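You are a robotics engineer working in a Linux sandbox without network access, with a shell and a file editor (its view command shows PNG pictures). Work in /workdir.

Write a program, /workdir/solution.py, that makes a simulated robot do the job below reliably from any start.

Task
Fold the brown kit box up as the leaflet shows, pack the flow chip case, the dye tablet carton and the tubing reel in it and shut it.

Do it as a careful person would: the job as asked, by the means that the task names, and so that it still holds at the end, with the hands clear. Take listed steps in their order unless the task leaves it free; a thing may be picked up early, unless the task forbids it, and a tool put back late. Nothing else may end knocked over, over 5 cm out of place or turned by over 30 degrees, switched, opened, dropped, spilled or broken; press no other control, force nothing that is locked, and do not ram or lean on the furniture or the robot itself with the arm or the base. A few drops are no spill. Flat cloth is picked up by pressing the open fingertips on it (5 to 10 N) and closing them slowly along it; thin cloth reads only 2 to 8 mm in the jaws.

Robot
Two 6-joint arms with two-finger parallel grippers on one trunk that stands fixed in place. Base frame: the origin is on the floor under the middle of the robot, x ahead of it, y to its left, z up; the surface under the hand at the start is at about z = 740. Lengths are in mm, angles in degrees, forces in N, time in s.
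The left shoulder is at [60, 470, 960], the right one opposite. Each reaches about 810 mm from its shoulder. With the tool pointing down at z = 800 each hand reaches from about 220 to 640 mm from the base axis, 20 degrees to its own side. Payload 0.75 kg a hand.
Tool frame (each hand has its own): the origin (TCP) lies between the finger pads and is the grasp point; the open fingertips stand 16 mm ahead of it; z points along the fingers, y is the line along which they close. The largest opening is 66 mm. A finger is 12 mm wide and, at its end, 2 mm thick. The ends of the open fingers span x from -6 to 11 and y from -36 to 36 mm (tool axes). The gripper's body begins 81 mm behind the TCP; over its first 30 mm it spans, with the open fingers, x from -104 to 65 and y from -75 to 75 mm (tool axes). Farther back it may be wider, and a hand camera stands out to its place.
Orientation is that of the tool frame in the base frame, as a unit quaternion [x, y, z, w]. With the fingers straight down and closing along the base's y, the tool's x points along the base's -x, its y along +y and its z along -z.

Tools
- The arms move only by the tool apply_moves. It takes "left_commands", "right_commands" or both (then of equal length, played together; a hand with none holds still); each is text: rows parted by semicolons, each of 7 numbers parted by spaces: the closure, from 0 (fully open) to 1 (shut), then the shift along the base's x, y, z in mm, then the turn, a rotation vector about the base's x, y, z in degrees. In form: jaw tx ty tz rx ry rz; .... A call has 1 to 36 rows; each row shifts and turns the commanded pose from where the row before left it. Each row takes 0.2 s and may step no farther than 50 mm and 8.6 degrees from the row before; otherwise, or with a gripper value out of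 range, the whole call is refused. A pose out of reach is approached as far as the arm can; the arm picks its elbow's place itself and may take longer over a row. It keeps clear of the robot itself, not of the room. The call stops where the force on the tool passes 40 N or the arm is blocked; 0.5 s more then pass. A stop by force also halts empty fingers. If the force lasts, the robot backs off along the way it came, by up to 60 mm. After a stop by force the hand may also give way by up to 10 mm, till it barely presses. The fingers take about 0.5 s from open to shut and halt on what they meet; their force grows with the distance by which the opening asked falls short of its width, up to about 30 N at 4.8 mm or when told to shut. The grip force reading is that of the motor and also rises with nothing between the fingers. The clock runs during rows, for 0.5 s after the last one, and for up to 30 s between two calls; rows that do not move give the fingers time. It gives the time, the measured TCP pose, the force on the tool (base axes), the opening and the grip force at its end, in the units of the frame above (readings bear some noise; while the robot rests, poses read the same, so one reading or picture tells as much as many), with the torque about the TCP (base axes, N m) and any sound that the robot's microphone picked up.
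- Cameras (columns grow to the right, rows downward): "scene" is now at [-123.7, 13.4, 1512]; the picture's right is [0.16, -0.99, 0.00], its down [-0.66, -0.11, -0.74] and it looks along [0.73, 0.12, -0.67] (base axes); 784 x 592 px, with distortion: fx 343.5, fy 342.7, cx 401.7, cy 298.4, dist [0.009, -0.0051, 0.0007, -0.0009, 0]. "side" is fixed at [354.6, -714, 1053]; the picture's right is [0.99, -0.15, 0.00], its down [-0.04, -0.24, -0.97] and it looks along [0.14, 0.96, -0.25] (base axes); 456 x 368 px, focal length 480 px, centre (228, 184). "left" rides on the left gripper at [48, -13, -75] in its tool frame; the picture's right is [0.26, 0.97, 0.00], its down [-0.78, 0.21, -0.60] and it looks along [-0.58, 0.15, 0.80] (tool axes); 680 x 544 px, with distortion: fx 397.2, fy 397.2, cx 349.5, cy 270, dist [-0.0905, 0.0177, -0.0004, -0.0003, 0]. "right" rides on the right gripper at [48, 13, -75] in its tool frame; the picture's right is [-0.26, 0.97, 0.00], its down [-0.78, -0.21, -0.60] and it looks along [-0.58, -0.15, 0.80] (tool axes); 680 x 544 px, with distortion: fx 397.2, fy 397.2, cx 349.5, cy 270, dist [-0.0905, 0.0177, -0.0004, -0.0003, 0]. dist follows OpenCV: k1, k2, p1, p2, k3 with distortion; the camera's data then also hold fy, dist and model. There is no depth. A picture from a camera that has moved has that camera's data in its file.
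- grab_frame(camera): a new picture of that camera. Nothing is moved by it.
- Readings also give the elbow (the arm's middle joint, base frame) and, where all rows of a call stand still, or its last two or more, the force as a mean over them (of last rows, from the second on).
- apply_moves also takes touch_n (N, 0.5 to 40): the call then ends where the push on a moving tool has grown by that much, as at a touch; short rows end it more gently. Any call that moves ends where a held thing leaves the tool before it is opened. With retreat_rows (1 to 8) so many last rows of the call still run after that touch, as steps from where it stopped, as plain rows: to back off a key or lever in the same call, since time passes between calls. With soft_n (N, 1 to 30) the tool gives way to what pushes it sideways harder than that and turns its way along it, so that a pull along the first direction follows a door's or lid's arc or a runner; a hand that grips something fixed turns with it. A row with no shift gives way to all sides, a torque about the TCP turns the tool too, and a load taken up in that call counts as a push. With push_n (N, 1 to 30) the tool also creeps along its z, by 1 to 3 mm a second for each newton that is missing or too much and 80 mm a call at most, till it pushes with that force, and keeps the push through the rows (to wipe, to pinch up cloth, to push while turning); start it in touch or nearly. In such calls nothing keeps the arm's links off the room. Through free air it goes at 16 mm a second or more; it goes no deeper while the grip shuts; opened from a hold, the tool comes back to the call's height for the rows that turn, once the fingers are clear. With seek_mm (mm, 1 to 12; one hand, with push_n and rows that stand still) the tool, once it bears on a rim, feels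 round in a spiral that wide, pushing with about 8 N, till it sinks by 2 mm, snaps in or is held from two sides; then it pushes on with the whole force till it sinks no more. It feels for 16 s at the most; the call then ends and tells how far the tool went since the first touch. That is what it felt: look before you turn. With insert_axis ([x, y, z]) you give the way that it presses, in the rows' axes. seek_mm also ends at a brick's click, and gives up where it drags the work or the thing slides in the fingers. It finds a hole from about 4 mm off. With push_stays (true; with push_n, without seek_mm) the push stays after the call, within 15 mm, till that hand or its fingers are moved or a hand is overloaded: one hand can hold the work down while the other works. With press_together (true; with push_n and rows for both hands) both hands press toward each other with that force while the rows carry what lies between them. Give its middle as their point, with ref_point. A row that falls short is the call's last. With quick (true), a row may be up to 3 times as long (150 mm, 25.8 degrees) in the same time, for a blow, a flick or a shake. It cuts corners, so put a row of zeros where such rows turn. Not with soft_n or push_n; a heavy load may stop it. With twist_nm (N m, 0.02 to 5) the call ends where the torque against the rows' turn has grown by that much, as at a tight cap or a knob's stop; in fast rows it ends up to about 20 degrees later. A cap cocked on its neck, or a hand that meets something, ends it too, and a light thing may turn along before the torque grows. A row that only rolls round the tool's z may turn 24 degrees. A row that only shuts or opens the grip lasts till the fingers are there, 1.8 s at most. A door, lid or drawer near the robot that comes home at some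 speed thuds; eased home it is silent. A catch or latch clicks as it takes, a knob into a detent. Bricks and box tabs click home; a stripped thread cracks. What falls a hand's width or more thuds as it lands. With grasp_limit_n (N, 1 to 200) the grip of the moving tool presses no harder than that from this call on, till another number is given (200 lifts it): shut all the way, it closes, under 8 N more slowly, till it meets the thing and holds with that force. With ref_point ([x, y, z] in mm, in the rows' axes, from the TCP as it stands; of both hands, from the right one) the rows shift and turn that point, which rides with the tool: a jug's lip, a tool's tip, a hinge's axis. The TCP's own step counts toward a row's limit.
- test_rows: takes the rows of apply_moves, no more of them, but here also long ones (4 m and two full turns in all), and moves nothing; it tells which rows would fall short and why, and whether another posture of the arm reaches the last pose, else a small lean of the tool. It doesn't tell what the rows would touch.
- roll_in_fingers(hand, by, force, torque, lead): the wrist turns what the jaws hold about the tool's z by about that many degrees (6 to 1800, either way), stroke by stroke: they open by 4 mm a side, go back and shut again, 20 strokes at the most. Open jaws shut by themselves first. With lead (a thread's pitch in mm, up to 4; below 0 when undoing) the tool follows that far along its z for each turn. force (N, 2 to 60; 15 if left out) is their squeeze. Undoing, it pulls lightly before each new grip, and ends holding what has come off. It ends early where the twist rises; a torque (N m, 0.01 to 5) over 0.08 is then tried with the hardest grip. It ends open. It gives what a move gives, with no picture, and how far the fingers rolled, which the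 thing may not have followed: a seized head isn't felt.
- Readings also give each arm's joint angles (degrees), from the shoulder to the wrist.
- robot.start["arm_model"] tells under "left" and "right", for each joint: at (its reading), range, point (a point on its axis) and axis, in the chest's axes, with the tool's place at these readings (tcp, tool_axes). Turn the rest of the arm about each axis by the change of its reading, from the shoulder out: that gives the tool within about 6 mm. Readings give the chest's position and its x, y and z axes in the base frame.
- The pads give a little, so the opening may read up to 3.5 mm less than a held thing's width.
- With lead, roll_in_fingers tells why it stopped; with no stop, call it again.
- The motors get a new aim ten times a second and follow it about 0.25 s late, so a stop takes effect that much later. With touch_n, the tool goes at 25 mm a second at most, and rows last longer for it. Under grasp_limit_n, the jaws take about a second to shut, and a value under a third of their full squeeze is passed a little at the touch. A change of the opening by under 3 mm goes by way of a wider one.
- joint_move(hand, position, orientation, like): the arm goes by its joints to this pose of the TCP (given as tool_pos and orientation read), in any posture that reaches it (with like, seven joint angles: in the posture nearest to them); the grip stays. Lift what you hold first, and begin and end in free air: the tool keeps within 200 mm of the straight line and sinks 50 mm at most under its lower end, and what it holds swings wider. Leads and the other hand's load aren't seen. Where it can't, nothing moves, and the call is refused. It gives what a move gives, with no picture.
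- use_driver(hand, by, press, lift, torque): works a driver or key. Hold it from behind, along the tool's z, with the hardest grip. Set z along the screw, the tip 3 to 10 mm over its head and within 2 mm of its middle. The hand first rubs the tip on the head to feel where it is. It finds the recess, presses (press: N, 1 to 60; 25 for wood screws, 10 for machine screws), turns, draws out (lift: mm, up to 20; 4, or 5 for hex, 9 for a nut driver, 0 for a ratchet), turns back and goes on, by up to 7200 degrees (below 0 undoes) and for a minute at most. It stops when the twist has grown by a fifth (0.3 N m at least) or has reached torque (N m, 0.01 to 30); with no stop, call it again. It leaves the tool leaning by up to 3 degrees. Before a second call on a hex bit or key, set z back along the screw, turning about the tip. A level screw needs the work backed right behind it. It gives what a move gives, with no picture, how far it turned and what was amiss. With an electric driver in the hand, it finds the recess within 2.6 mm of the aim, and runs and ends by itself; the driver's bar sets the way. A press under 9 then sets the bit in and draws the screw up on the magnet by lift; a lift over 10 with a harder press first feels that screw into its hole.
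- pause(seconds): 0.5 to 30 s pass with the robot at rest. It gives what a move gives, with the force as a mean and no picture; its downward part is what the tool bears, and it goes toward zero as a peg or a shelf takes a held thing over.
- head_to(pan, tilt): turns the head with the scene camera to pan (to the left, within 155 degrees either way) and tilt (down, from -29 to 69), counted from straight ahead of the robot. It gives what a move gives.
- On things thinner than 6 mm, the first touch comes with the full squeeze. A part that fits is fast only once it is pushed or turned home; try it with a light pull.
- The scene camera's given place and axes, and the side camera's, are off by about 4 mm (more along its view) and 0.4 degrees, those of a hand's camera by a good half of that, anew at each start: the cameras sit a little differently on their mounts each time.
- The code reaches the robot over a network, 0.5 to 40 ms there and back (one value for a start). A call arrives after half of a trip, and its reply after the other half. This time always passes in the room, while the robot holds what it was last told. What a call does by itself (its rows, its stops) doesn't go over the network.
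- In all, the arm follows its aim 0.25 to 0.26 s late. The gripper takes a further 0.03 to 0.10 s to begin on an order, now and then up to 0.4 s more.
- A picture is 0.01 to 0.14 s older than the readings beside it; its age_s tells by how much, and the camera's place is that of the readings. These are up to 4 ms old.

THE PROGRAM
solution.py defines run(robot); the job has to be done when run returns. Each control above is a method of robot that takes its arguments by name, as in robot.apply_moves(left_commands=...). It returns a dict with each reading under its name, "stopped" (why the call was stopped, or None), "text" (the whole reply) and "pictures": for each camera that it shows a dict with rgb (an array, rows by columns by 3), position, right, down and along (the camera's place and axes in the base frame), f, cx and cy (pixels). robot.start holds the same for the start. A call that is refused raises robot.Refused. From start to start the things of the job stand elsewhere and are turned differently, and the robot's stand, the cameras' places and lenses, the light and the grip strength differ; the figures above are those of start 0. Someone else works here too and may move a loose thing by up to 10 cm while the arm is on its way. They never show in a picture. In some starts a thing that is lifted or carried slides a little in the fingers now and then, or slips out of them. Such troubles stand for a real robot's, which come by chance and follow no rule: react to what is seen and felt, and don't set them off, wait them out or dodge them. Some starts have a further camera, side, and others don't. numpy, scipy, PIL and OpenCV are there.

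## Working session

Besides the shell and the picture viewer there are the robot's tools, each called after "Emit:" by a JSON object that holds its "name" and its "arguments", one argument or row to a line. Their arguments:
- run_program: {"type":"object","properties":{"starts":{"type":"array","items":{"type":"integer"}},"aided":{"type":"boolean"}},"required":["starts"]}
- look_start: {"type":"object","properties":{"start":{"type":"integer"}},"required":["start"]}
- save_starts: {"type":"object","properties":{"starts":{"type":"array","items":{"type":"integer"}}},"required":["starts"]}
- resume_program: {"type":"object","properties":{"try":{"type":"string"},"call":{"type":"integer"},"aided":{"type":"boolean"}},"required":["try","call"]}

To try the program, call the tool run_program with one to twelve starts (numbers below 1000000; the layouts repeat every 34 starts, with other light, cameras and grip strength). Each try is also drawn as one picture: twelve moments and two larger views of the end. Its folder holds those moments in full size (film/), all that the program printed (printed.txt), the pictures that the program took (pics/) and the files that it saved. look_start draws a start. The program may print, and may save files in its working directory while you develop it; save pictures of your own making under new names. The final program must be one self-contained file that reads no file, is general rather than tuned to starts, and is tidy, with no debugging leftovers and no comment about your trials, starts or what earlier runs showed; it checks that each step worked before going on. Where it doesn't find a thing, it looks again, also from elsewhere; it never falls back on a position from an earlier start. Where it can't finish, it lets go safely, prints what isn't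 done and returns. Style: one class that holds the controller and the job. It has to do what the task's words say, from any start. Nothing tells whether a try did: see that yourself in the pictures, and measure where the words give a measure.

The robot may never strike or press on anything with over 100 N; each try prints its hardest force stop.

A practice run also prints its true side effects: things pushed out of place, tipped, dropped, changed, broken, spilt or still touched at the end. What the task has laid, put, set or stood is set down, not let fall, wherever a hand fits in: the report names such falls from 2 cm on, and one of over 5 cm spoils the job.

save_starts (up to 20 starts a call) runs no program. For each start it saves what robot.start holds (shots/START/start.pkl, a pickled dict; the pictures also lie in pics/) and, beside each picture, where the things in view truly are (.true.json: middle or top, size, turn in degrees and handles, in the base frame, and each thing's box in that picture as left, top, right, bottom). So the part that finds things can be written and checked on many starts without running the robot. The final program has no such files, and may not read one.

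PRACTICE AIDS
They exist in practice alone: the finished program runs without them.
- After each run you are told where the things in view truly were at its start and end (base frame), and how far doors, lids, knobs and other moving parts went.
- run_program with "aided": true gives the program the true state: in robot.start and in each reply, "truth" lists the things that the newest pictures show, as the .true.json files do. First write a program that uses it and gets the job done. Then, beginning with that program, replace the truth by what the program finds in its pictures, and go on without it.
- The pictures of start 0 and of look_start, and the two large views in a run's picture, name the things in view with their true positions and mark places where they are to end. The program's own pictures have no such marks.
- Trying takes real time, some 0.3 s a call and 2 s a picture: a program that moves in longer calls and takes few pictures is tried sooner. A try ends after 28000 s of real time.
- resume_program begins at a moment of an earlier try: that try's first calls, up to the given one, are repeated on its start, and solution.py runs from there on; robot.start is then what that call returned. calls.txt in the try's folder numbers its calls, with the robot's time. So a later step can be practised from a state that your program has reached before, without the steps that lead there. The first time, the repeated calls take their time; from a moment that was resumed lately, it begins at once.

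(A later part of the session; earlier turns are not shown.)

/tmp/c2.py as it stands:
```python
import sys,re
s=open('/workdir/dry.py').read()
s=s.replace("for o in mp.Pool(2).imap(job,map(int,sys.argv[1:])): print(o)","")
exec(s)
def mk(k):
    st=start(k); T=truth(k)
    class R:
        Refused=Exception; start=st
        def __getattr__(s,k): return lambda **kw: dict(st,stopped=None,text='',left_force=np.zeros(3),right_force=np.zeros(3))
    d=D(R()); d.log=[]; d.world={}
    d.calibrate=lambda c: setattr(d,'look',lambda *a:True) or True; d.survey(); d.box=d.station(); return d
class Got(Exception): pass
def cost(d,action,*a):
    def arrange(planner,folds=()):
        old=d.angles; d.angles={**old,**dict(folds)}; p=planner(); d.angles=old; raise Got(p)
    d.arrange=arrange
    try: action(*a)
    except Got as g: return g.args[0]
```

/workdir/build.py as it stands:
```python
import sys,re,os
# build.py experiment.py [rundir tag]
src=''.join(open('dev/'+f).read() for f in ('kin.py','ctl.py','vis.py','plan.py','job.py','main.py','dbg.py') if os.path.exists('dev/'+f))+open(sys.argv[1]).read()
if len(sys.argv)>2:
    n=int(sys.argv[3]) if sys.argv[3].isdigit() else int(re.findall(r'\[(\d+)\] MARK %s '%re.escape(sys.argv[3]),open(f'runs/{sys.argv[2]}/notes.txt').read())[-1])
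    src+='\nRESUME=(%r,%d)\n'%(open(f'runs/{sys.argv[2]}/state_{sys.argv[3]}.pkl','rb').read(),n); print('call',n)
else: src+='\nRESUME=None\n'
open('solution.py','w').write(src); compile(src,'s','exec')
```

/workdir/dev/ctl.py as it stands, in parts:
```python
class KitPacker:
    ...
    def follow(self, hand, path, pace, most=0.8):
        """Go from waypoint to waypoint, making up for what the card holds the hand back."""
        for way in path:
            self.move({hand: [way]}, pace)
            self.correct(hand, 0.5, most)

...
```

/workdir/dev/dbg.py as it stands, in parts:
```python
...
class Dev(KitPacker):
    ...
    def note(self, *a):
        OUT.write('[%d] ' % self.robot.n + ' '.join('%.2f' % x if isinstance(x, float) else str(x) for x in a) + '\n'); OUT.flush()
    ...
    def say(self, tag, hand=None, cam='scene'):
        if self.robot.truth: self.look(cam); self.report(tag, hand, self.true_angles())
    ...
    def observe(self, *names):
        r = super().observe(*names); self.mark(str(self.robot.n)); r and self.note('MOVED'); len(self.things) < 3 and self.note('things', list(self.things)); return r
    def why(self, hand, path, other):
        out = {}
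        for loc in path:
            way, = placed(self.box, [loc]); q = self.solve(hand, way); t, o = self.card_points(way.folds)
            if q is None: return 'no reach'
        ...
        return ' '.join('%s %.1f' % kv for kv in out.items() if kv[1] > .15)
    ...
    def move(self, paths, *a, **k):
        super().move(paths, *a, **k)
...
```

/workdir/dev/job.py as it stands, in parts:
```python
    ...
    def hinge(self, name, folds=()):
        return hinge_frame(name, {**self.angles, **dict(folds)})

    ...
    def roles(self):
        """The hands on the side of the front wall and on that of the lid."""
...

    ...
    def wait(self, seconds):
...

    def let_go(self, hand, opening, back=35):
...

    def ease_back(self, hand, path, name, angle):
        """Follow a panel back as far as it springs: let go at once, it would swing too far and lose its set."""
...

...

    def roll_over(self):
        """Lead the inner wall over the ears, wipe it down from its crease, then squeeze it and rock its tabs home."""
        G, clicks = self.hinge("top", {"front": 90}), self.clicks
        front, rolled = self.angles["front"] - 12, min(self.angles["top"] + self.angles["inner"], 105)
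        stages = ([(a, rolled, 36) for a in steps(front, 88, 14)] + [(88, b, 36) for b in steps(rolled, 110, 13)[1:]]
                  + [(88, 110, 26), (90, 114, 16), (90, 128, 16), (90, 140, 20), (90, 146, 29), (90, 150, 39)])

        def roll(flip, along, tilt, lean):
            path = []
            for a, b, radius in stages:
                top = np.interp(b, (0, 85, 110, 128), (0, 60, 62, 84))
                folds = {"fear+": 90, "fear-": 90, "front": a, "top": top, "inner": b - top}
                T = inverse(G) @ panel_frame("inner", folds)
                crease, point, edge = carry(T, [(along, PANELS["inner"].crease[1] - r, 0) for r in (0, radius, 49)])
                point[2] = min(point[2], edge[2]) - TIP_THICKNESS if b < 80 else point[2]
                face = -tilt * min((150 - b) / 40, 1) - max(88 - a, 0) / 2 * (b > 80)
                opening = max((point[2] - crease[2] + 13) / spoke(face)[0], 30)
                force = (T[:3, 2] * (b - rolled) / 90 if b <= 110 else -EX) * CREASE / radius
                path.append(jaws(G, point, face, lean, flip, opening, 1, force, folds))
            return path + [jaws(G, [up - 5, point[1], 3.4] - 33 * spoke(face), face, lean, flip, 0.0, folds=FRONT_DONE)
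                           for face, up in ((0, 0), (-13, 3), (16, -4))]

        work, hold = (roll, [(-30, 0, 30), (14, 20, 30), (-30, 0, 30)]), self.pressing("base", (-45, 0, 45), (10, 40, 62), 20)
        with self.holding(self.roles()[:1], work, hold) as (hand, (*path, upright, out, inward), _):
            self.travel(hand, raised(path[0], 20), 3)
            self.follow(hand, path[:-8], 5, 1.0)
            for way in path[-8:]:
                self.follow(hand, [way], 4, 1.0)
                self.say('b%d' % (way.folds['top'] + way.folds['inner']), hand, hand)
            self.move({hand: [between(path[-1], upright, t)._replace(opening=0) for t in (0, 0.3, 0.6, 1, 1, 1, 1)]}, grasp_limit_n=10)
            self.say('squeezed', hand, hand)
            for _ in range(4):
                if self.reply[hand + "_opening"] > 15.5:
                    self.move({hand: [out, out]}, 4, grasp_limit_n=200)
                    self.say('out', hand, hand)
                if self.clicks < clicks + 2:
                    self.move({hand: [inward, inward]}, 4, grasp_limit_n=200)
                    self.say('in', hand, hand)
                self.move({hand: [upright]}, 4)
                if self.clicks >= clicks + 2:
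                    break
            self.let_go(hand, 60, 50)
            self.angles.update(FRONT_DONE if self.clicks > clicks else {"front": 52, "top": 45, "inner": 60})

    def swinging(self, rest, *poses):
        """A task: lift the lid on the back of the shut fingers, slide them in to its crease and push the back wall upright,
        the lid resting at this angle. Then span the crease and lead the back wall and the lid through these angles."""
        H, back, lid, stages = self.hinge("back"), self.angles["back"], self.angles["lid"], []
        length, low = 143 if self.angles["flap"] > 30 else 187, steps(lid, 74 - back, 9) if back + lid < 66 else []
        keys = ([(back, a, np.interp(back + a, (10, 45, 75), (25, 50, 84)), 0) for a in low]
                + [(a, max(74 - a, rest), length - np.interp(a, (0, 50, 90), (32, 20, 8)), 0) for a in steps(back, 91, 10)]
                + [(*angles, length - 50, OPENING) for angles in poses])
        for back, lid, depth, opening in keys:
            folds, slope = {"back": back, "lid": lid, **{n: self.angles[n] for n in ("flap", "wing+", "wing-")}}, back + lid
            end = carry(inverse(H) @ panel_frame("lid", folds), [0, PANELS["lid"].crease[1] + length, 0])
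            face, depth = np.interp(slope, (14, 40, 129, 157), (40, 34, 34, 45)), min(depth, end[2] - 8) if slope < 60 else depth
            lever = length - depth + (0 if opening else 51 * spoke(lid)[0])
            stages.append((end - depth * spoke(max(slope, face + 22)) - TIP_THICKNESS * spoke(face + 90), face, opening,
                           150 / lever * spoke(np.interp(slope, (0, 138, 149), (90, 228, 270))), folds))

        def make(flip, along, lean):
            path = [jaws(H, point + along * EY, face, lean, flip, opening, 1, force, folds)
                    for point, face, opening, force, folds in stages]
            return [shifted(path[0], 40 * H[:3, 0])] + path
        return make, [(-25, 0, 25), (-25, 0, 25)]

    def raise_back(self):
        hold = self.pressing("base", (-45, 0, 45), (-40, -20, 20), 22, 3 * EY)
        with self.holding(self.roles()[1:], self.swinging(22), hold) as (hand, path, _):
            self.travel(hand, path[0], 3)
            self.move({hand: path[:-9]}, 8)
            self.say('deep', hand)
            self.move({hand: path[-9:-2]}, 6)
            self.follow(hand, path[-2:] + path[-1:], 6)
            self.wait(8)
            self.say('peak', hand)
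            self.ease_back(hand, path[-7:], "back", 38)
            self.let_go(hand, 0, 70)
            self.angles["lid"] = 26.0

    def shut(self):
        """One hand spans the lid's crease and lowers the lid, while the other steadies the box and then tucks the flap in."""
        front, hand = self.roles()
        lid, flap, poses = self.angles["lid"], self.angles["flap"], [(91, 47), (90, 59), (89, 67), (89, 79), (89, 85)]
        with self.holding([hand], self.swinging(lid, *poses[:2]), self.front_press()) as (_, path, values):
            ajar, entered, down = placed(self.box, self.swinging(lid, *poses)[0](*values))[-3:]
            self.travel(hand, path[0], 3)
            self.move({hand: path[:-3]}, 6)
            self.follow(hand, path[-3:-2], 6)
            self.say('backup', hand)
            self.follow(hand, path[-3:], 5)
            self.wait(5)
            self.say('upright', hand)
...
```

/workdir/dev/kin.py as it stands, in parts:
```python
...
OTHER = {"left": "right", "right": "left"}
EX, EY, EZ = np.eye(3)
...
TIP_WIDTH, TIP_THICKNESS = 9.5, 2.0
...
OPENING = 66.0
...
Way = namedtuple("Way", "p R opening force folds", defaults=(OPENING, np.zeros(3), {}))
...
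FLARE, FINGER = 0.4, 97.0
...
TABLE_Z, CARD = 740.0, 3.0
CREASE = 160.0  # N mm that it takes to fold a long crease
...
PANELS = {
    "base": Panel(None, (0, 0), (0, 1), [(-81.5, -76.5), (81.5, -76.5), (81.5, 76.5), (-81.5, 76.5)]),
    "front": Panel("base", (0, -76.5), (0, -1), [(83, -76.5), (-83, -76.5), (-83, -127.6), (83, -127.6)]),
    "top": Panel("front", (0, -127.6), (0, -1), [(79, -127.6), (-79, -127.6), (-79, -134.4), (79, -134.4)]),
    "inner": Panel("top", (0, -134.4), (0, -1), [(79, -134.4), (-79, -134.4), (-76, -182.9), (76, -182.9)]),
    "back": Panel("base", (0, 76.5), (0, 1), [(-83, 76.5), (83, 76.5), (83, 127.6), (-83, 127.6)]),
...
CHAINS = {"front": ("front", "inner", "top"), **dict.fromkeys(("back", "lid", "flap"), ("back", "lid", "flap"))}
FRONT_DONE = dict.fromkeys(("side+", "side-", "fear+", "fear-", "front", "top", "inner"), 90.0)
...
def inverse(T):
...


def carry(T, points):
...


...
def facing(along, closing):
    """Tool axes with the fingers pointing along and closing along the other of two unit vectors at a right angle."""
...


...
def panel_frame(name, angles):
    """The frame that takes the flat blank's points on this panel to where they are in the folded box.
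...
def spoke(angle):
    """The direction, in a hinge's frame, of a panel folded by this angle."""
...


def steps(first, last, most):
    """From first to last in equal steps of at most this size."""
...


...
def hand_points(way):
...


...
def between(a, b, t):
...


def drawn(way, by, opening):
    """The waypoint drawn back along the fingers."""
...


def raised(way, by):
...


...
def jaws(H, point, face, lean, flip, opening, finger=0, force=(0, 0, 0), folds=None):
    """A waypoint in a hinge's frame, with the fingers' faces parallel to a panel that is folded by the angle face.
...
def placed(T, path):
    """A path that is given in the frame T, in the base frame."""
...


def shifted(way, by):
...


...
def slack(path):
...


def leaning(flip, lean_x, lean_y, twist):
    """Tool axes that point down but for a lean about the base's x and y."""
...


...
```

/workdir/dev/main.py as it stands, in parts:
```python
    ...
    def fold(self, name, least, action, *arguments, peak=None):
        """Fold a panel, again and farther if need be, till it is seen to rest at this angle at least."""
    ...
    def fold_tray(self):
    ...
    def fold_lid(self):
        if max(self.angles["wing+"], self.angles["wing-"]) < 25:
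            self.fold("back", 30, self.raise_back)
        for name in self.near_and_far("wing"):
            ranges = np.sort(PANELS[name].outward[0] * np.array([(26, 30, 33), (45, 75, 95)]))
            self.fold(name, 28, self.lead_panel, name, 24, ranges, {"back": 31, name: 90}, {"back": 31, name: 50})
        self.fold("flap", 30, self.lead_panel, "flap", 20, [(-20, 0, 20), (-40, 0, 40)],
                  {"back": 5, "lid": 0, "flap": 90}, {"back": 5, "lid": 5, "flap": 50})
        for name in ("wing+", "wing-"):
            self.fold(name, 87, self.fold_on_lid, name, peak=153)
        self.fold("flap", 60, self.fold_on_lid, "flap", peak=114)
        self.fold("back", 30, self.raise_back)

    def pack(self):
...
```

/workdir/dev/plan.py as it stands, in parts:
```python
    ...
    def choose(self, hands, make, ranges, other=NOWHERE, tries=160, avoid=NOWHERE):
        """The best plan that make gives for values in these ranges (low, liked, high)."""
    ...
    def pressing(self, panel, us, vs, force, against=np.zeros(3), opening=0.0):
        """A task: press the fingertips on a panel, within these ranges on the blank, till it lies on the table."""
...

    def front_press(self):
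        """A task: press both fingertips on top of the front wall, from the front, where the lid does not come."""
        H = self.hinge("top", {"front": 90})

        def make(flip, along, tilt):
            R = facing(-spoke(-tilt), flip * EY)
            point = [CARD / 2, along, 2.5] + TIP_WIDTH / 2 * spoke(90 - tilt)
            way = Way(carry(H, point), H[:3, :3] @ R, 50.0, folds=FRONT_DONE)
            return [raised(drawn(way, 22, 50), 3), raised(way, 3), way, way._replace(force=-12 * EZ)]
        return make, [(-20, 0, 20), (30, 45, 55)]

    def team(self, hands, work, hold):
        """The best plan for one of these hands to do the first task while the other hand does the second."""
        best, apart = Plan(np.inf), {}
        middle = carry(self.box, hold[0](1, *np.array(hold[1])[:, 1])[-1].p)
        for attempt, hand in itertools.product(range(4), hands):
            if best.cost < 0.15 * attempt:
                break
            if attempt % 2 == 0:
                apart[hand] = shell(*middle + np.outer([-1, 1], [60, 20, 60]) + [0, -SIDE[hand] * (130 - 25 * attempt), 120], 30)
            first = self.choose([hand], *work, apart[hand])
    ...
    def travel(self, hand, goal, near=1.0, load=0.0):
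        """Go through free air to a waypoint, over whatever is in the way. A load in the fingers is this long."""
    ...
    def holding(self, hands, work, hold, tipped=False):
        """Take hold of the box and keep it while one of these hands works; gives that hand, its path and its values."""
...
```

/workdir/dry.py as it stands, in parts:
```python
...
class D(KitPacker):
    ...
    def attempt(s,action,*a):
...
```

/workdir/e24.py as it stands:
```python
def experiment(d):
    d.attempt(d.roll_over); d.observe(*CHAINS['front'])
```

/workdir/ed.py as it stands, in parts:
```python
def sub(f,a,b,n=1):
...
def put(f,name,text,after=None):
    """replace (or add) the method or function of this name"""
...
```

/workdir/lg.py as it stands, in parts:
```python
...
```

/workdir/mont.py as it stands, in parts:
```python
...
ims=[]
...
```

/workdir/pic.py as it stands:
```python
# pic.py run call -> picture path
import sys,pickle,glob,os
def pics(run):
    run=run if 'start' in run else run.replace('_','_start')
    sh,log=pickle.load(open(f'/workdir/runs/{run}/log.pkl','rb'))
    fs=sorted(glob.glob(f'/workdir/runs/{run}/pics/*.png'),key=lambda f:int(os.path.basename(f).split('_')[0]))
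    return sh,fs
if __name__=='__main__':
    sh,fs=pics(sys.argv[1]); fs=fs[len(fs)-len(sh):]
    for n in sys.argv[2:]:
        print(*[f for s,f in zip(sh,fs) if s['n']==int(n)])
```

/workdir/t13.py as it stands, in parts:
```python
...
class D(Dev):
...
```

```bash
cd /workdir; cat > p.py <<'E'
from ed import *
put('plan','front_press','''
    def front_press(self, tilts, opening, overhang, force):
        """A task: lay the fingers on top of the front wall, from the lid's side or else from the front, and press."""
        H = self.hinge("top", {"front": 90})

        def make(flip, along, tilt):
            upward = spoke(tilt - math.copysign(90, tilt))
            point = [CARD / 2, along, 7 if tilt > 0 else 2.5] - overhang * spoke(tilt) + (TIP_WIDTH / 2 + FLARE * overhang) * upward
            way = Way(carry(H, point), H[:3, :3] @ facing(-spoke(tilt), flip * EY), opening, folds=FRONT_DONE)
            return [raised(drawn(way, 22, opening), 5), raised(way, 5), way, way._replace(force=-force * EZ)]
        return make, [(-20, 0, 20) if opening else (-50, 0, 50), tilts]
''')
sub('job','self.front_press()','self.front_press((-55, -45, -30), 50, 0, 12)')
put('job','roll_over','''
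    def roll_over(self):
        """Lead the inner wall over the ears and squeeze it shut. The other hand presses on top till its tabs click home."""
        G, clicks = self.hinge("top", {"front": 90}), self.clicks
        front, rolled = self.angles["front"] - 12, min(self.angles["top"] + self.angles["inner"], 105)
        stages = [(a, rolled) for a in steps(front, 88, 14)] + [(88, b) for b in steps(rolled, 150, 13)[1:]]

        def roll(flip, along, tilt, lean):
            path = []
            for a, b in stages:
                folds = {"fear+": 90, "fear-": 90, "front": a, "top": min(0.7 * b, 60), "inner": max(0.3 * b, b - 60)}
                T = inverse(G) @ panel_frame("inner", folds)
                crease, point, edge = carry(T, [(along * self.box[0, 0], PANELS["inner"].crease[1] - r, 0) for r in (0, 36, 49)])
                point[2] = min(point[2], edge[2]) - TIP_THICKNESS if b < 80 else point[2]
                face = -tilt * min((150 - b) / 45, 1) - (88 - a) / 2 * (b > 80)
                opening = max((point[2] - crease[2] + 11) / spoke(face)[0], 30)
                path.append(jaws(G, point, face, lean, flip, opening, 1, T[:3, 2] * 4 * min((b - rolled) / 90, 1), folds))
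            return path + [jaws(G, [up - 5, point[1], 3.4] - 31 * spoke(face), face, lean, flip, 0.0, folds=FRONT_DONE)
                           for face, up in ((-13, 3), (0, 0))]

        work, hold = (roll, [(28, 35, 42), (14, 20, 30), (-20, 0, 20)]), self.pressing("base", (-45, 0, 45), (10, 40, 62), 20)
        with self.holding(self.roles()[:1], work, hold) as (hand, (*path, outward, upright), _):
            self.travel(hand, raised(path[0], 20), 3)
            self.follow(hand, path[:-6], 5, 1.0)
            for way in path[-6:]:
                self.follow(hand, [way], 4, 1.0)
                self.say('b%d' % (way.folds['top'] + way.folds['inner']), hand, hand)
            self.move({hand: [drawn(between(path[-1], upright, t), 0, 0) for t in (0, 0.3, 0.6, 1, 1, 1, 1)]}, grasp_limit_n=12)
            self.say('squeezed', hand, hand)
            if self.reply[hand + "_opening"] > 15.5:  # the tabs have stuck on the base
                self.move({hand: [outward, outward]}, 4, grasp_limit_n=200)
                self.say('out', hand, hand)
            self.trim[hand] = np.zeros(6)
            self.move({hand: [drawn(upright, 0, 10)]}, 4, grasp_limit_n=200)
        self.angles.update(FRONT_DONE)
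        self.say('free', hand, hand)
        plan = self.choose([OTHER[hand]], *self.front_press((58, 63, 66), 0, 10, 18), hand_points(self.aim[hand]))
        self.note('press', plan.cost, np.round(plan.values))
        press = placed(self.box, plan.path)
        self.travel(plan.hand, press[0], 2)
        self.move({plan.hand: press}, 5)
        self.say('pressed', plan.hand, hand)
        for opening in (8, 13, 16):
            self.move({hand: [drawn(upright, 0, opening)]}, 2)
            self.say('open', hand, hand)
        self.move({plan.hand: slack(press[::-1])}, 5)
        self.let_go(hand, 60, 50)
        self.angles.update(FRONT_DONE if self.clicks > clicks else {"front": 52, "top": 35, "inner": 70})
''')
E
python3 p.py; python3 build.py e24.py 050_start9 407
```

```text
call 407
```

Emit:
{"name": "resume_program", "arguments": {
  "try": "050_start9",
  "call": 407,
  "aided": true
}}

```text
start 9: the program ran to its end; ended at 983 s after 47 calls; force stops 0; side effects: none; picture: runs/054_start9/film.png
truly, at the start (base frame, mm): brown kit box middle [470.0, 89.0, 741.0], turned 152.0 degrees; flow chip case middle [391.0, 271.0, 749.0], turned 21.0 degrees; brown kit box inside top [469.0, 87.0, 743.0], turned 152.0 degrees; dye tablet carton middle [374.0, 359.0, 749.0], turned -31.0 degrees; tubing reel middle [521.0, -333.0, 749.0], turned 34.0 degrees; brown kit box right front ear middle [424.0, 230.0, 741.0], turned to -0.0 degrees (shut 90.0, open 0.0); brown kit box right side middle [375.0, 140.0, 741.0], turned to -0.0 degrees (shut 90.0, open 0.0); brown kit box lid middle [375.0, -86.0, 741.0], turned to -0.0 degrees (shut 90.0, open 0.0); brown kit box right lid wing middle [289.0, -43.0, 741.0], turned to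 0.0 degrees (shut 90.0, open 0.0); brown kit box back wall middle [421.0, -1.0, 741.0], turned to -0.0 degrees (shut 90.0, open 0.0); brown kit box right back ear middle [327.0, 50.0, 741.0], turned to 0.0 degrees (shut 90.0, open 0.0); brown kit box front wall middle [518.0, 179.0, 741.0], turned to -0.0 degrees (shut 90.0, open 0.0); brown kit box wall top middle [532.0, 204.0, 741.0], turned to -0.0 degrees (shut 90.0, open 0.0); brown kit box inner wall middle [546.0, 229.0, 741.0], turned to -0.0 degrees (shut 90.0, open 0.0); brown kit box lid flap middle [331.0, -168.0, 741.0], turned to 0.0 degrees (shut 90.0, open 0.0); brown kit box left lid wing middle [458.0, -135.0, 741.0], turned to 0.0 degrees (shut 90.0, open 0.0)
truly, at the end (base frame, mm): brown kit box middle [405.0, 32.0, 742.0], turned 176.0 degrees; flow chip case middle [519.0, 343.0, 749.0], turned 101.0 degrees; brown kit box inside top [405.0, 31.0, 743.0], turned 176.0 degrees; dye tablet carton middle [374.0, 359.0, 749.0], turned -31.0 degrees; tubing reel middle [524.0, -439.0, 749.0], turned 34.0 degrees; brown kit box lid flap middle [383.0, -249.0, 795.0], turned to 0.9 degrees (shut 90.0, open 0.0); brown kit box lid middle [390.0, -162.0, 765.0], turned to 19.0 degrees (shut 90.0, open 0.0); brown kit box right lid wing middle [294.0, -158.0, 766.0], turned to 0.3 degrees (shut 90.0, open 0.0); brown kit box wall top middle [413.0, 139.0, 785.0], turned to 44.6 degrees (shut 90.0, open 0.0); brown kit box inner wall middle [411.0, 115.0, 797.0], turned to 62.7 degrees (shut 90.0, open 0.0); brown kit box left lid wing middle [486.0, -173.0, 766.0], turned to 0.4 degrees (shut 90.0, open 0.0); brown kit box right front ear middle [356.0, 110.0, 770.0], turned to 88.4 degrees (shut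 90.0, open 0.0); brown kit box front wall middle [412.0, 124.0, 762.0], turned to 52.4 degrees (shut 90.0, open 0.0); brown kit box left front ear middle [467.0, 102.0, 771.0], turned to 87.5 degrees (shut 90.0, open 0.0); brown kit box right back ear middle [313.0, -63.0, 767.0], turned to -0.7 degrees (shut 90.0, open 0.0); brown kit box back wall middle [397.0, -70.0, 741.0], turned to -0.0 degrees (shut 90.0, open 0.0)
truly, parts that move: brown kit box right front ear turns from 90 (shut) to 0 (open) degrees: -0 at the start, -0 to 110.1 on the way, 88.4 at the end; brown kit box right side turns from 90 (shut) to 0 (open) degrees: -0 at the start, -0 to 88.7 on the way, 84.2 at the end; brown kit box lid turns from 90 (shut) to 0 (open) degrees: -0 at the start, -0 to 19 on the way, 19 at the end; brown kit box right lid wing turns from 90 (shut) to 0 (open) degrees: 0 at the start, 0 to 0.4 on the way, 0.3 at the end; brown kit box back wall turns from 90 (shut) to 0 (open) degrees: -0 at the start, -0.1 to 0.5 on the way, -0 at the end; brown kit box right back ear turns from 90 (shut) to 0 (open) degrees: 0 at the start, -0.8 to 0 on the way, -0.7 at the end; brown kit box front wall turns from 90 (shut) to 0 (open) degrees: -0 at the start, -0 to 92.3 on the way, 52.4 at the end; brown kit box wall top turns from 90 (shut) to 0 (open) degrees: -0 at the start, -0 to 82.9 on the way, 44.6 at the end
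Setback: no free way for the right hand
```

```bash
cd /workdir; ./n.sh; ./n.sh 050_3 470 | cut -c1-500
```

```text
407 roll_over: plan left 0.16 [-1 35 20 0]; b89 fear+=101 fear-=101 front=90 inner=24 top=61 e[0 1 1] F[0 -1 5] o 50; b101 inner=38 side-=84 top=56 e[0 2 3] F[-1 0 10] o 50; b113 fear+=89 fear-=89 front=86 inner=53 side+=87 side-=87 top=70 e[0 -3 -4] F[1 0 4] o 46; b125 inner=56 top=75 e[3 -1 -3] F[3 0 3] o 42; b137 inner=65 e[3 -1 -1] F[4 0 5] o 37; b150 inner=74 e[2 0 0] F[3 0 4] o 30; squeezed front=89 inner=82 top=83 e[-1 5 4] F[2 0 11] o 18; out inner=110 top=66 e[-1 -4 0] F[0 -1 3] o 12; free top=70 e[0 2 1] F[2 -2 1] o 10; press 4.19 [1 17 63]; SETBACK no free way for the right hand; => box=[405 32 742 176 0] front=52 inner=63 side+=84 side-=81 top=45; ERR [2 0 0] top+42 inner-56 side-+9;
 => ; ERR [0 0 0] bear++8;
478 fold_ear bear+ 161: plan right 0.21 [1 40 -35 -7 6]; peak bear+=159 box=[397 21 742 -178 0] e[2 -1 0] F[-2 0 -2] o 0; => bear+=94;
512 fold_ear bear- 161: plan right 0.19 [1 40 -18 8 -10]; peak bear-=159 e[-2 -1 0] F[2 3 1] o 0; => ;
544 raise_back: shift 5.01 [0 0 0] 5.01; plan right 5.01 [1 0 0]; SETBACK the hands have no room; => ;
547 raise_back: plan right 0.53 [1 -25 -10]; deep back=8 lid=66 e[1 -2 1] F[-1 1 0] o 0; peak back=62 box=[402 23 741 -177 0] lid=79 e[-4 -2 8] F[8 14 16] o 0; => back=31 flap=31 lid=44;
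575 lead_panel wing+ 24: plan right 0.10 [1 31 62]; peak wing+=89 e[2 -2 0] F[2 2 0] o 2; => wing+=49;
596 lead_panel wing- 24: shift 6.24 [0 -105 0] 0.56; slide left 0.10 [1 -8 26]; => bear-=94 box=[404 -82 741 -178 0]; plan right 0.38 [1 -33 -70]; peak box=[403 -85 742 -179 0] wing-=89 e[-1 3 1] F[-4 -2 -2] o 2; => wing-=49;
626 fold_on_lid wing+ 153: shift inf [0 0 0] inf; plan None inf ; SETBACK the hands have no room; => ;
629 fold_on_lid wing+ 153: shift inf [0 0 0] inf; plan None inf ; SETBACK the hands have no room; => ;
632 fold_on_lid wing+ 153: shift inf [0 0 0] inf; plan None inf ; SETBACK the hands have no room; => ;
635 fold_on_lid wing+ 153: shift inf [0 0 0] inf; plan None inf ; SETBACK the hands have no room; => ;
638 fold_on_lid wing+ 153: shift inf [0 0 0] inf; plan None inf ; SETBACK the hands have no room; => ; EXC RuntimeError('the wing+ panel does not stay folded') [('fold', 1558), ('fold_lid', 1632)];
```

```bash
cd /workdir && grep -E "deep|peak back" runs/050_start3/notes.txt | cut -c1-30; python3 lg.py 050_3 right 552 568; python3 mont.py /tmp/m.png 2 2.2 $(for f in $(python3 pic.py 050_3 $(grep -E "deep|peak back" runs/050_start3/notes.txt | sed 's/\[\([0-9]*\).*/\1/')); do echo $f:290,170,560,340; done)
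```

```text
[206] peak back=0 bear-=-10 fe
[558] deep back=8 lid=66 | err
[564] peak back=62 box=[ 402  
552 apply [ 70.6 366.6 239.9] F [-0. -0.  0.] o 64.8 
555 apply [ 25.2 337.2  18.2] F [ 0. -1.  1.] o 0.0 
556 apply [ 24.9 151.3  69.6] F [1. 2. 2.] o 0.0 
557 apply [ 25.3 136.8  36. ] F [-1.  1.  0.] o 0.0 
559 apply [25.3 94.4 63.5] F [2. 4. 3.] o 0.0 
560 apply [25.5 84.6 62.4] F [3. 5. 4.] o 0.0 
561 apply [23.8 79.4 64.7] F [10. 18. 16.] o 0.0 
562 apply [23.2 74.9 67. ] F [12. 19. 20.] o 0.0 
563 pause [21.1 73.6 67.3] F [ 8. 14. 16.] o 0.0 
565 apply [ 23.6 121.2  50.1] F [-1. -1.  2.] o 0.0 
566 apply [ 36.2 178.1  88.4] F [-2. -2. -1.] o 0.0 
567 apply [ 36.7 178.4  88.4] F [-2. -1. -1.] o 0.0 
568 apply [ 37.3 178.8  88.8] F [-1. -0. -1.] o 0.0 
```

View /tmp/m.png

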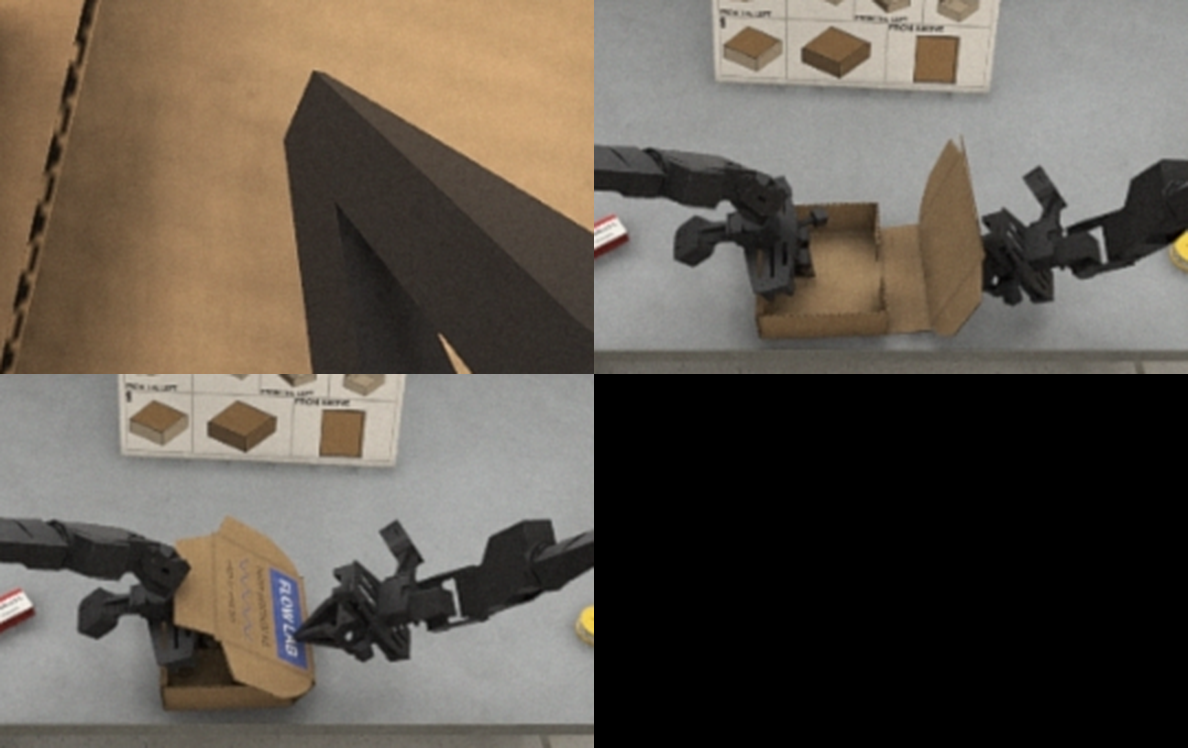

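```bash
cd /workdir; cat > /tmp/w.py <<'E'
import sys; sys.path.insert(0,'/workdir')
from t13 import *
sh,fs=pics('054_9'); n=[int(l[1:l.index(']')]) for l in open('/workdir/runs/054_start9/notes.txt') if ' free top' in l][0]
d=D([s for s in sh if s['n']==n][0]['state']); other=hand_points(d.aim['left'])
mk,_=d.front_press((58,63,66),0,10,18)
print(carry(inverse(d.box),d.aim['left'].p), d.aim['left'].R[:,0]@d.box[:3,:3])
for flip in (1,-1):
  for al in (-50,30,50):
    for t in (45,55,63): print(flip,al,t,d.why('right',mk(flip,al,t),other))
E
python3 /tmp/w.py
```

```text
[-34.93 -73.1   16.6 ] [1. 0. 0.]
1 -50 45 q 0.8 hand 5.9 own 0.6
1 -50 55 q 0.5 hand 5.6 own 1.7
1 -50 63 q 0.5 hand 5.1 card 0.4 own 1.7
1 30 45 hand 5.5
1 30 55 hand 5.4
1 30 63 hand 4.7
1 50 45 hand 5.2 own 0.6
1 50 55 hand 5.5 own 1.7
1 50 63 hand 4.8 card 0.4 own 1.7
-1 -50 45 q 0.7 hand 6.4 card 0.3 own 0.3
-1 -50 55 q 0.5 hand 5.6 card 0.5 own 0.3
-1 -50 63 q 0.5 table 0.8 hand 5.6 card 0.5 own 0.3
-1 30 45 hand 5.5
-1 30 55 hand 5.2
-1 30 63 table 0.8 hand 4.7
-1 50 45 hand 5.2 card 0.3 own 0.3
-1 50 55 hand 5.3 card 0.5 own 0.3
-1 50 63 table 0.8 hand 4.8 card 0.5 own 0.3
```

```bash
cd /workdir && cat > p.py <<'E'
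from ed import *
put('plan','front_press','''
    def front_press(self):
        """A task: press both fingertips on top of the front wall, from the front, where the lid does not come."""
        H = self.hinge("top", {"front": 90})

        def make(flip, along, tilt):
            R = facing(-spoke(-tilt), flip * EY)
            point = [CARD / 2, along, 2.5] + TIP_WIDTH / 2 * spoke(90 - tilt)
            way = Way(carry(H, point), H[:3, :3] @ R, 50.0, folds=FRONT_DONE)
            return [raised(drawn(way, 22, 50), 3), raised(way, 3), way, way._replace(force=-12 * EZ)]
        return make, [(-20, 0, 20), (30, 45, 55)]

    @staticmethod
    def tab_press():
        """A task: lay the ends of the shut fingers across the inner wall's crease and press it down."""
        def make(flip, along, lean):
            way = Way(np.array([along, -69.0, 56.0]), leaning(flip, 0, lean, 0), 0.0, folds=FRONT_DONE)
            return [raised(way, 8), way, way._replace(force=-22 * EZ)]
        return make, [(-55, 0, 55), (-48, 0, 48)]
''')
sub('job','self.front_press((-55, -45, -30), 50, 0, 12)','self.front_press()')
sub('job','*self.front_press((58, 63, 66), 0, 10, 18)','*self.tab_press()')
sub('job','''        def roll(flip, along, tilt, lean):
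            path = []
''','''        def roll(flip, along, tilt, lean):
            path, along, lean = [], along * self.box[0, 0], lean * (self.box @ G)[0, 1]
''')
sub('job','(along * self.box[0, 0], PANELS','(along, PANELS')
sub('job','[(28, 35, 42), (14, 20, 30), (-20, 0, 20)]','[(30, 38, 44), (14, 20, 30), (0, 15, 22)]')
sub('job','self.travel(plan.hand, press[0], 2)','self.travel(plan.hand, press[0])')
put('job','swinging','''
    def swinging(self, rest, *poses):
        """A task: lift the lid on the back of the shut fingers, get them under its crease and push the back wall upright,
        the lid resting at this angle. Then span the crease and lead the back wall and the lid through these angles."""
        H, back, lid, stages = self.hinge("back"), self.angles["back"], self.angles["lid"], []

        def stage(back, lid, length, depth, face, along, force, opening=0.0):
            folds = {"back": back, "lid": lid, **{name: self.angles[name] for name in ("flap", "wing+", "wing-")}}
            edge = carry(inverse(H) @ panel_frame("lid", folds), [0, PANELS["lid"].crease[1] + length, 0])
            point = edge - min(depth, edge[2] - 4) * spoke(max(along, face + 22)) - TIP_THICKNESS * spoke(face + 90)
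            stages.append((point, face, opening, force, folds))

        for slope in steps(back + lid, 74, 9) if back + lid < 60 else []:
            stage(back, slope - back, 143 if self.angles["flap"] > 30 else 187, np.interp(slope, (10, 45, 75), (17, 50, 84)),
                  np.interp(slope, (14, 40), (40, 34)), slope, spoke(slope + 90))
        for a in steps(max(back - 6, 12), 91, 10):
            face = np.interp(a, (25, 60), (45, 34))
            stage(a, max(face + 46 - a, rest), 0, 13, face, a, CREASE / 45 * spoke(a + 90))
        for a, b in poses:
            stage(a, b, 50, 0, np.interp(a + b, (129, 157), (34, 45)), 0, 3 * spoke(np.interp(a + b, (138, 149), (228, 270))), OPENING)

        def make(flip, along, lean):
            path = [jaws(H, point + along * EY, face, lean, flip, opening, 1, force, folds)
                    for point, face, opening, force, folds in stages]
            return [shifted(path[0], 55 * H[:3, 0])] + path
        return make, [(-25, 0, 25), (-20, 0, 20)]
''')
put('job','raise_back','''
    def raise_back(self):
        hold = self.pressing("base", (-45, 0, 45), (-40, -20, 20), 22, 3 * EY)
        with self.holding(self.roles()[1:], self.swinging(36), hold) as (hand, path, _):
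            self.travel(hand, path[0], 3)
            self.move({hand: path[:-8]}, 8)
            self.say('deep', hand)
            self.move({hand: path[-8:-6]}, 6)
            self.say('under', hand)
            self.move({hand: path[-6:-2]}, 6)
            self.follow(hand, path[-2:] + path[-1:], 6)
            self.wait(8)
            self.say('peak', hand)
            self.ease_back(hand, path[-7:], "back", 38)
            self.let_go(hand, 0, 70)
            self.angles["lid"] = 33.0
''')
sub('main','''self.fold("flap", 30, self.lead_panel''','''self.fold("flap", 36, self.lead_panel''')
sub('main','''{"back": 31, name: 90}, {"back": 31, name: 50})''','''*[{"back": 28, "lid": 24, name: a} for a in (90, 50)])''')
E
python3 p.py; cat > e24.py <<'E'
def experiment(d):
    d.attempt(d.roll_over); d.observe(*CHAINS['front'])
    if d.clicks: d.fold_tray(); d.fold_lid(); d.pack(); d.attempt(d.shut); d.observe(*CHAINS['lid'])
E
python3 build.py e24.py 050_start9 407; cat > /tmp/c3.py <<'E'
exec(open('/tmp/c2.py').read())
def f(k):
    d=mk(k); out='%d %s leaf %d'%(k,d.box[:2,3].round(),d.leaflet[:,0].min())
    d.angles.update({'side+':83,'side-':83,'fear+':89,'fear-':89,'front':45,'lid':18}); p=cost(d,d.roll_over); d.angles.update(FRONT_DONE)
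    p2=d.choose([OTHER[p.hand]],*d.tab_press(),carry(d.box,hand_points(p.path[-1]))); out+=' roll %.1f %s press %.1f %s'%(p.cost,np.round(p.values),p2.cost,np.round(p2.values))
    for back,lid,w,fl,act in ((0,18,0,0,d.raise_back),(0,9,92,68,d.raise_back),(50,33,92,68,d.shut)):
        d.angles.update(FRONT_DONE,**{'bear+':92,'bear-':92,'back':back,'lid':lid,'wing+':w,'wing-':w,'flap':fl}); p=cost(d,act); out+=' | %.1f %s'%(p.cost,np.round(p.values))
    return out
for o in mp.Pool(2).imap(f,map(int,sys.argv[1:])): print(o)
E
OMP_NUM_THREADS=1 python3 /tmp/c3.py 9 7 21 30
```

```text
call 407multiprocessing.pool.RemoteTraceback: 
"""
AttributeError: 'NoneType' object has no attribute 'rint'

The above exception was the direct cause of the following exception:

Traceback (most recent call last):
  File "/tmp/c3.py", line 5, in f
    p2=d.choose([OTHER[p.hand]],*d.tab_press(),carry(d.box,hand_points(p.path[-1]))); out+=' roll %.1f %s press %.1f %s'%(p.cost,np.round(p.values),p2.cost,np.round(p2.values))
                                                                                                                                                            ~~~~~~~~^^^^^^^^^^^
TypeError: loop of ufunc does not support argument 0 of type NoneType which has no callable rint method
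"""

The above exception was the direct cause of the following exception:

Traceback (most recent call last):
  File "/tmp/c3.py", line 9, in <module>
    for o in mp.Pool(2).imap(f,map(int,sys.argv[1:])): print(o)
             ~~~~~~~~~~~~~~~^^^^^^^^^^^^^^^^^^^^^^^^^
TypeError: loop of ufunc does not support argument 0 of type NoneType which has no callable rint method
```

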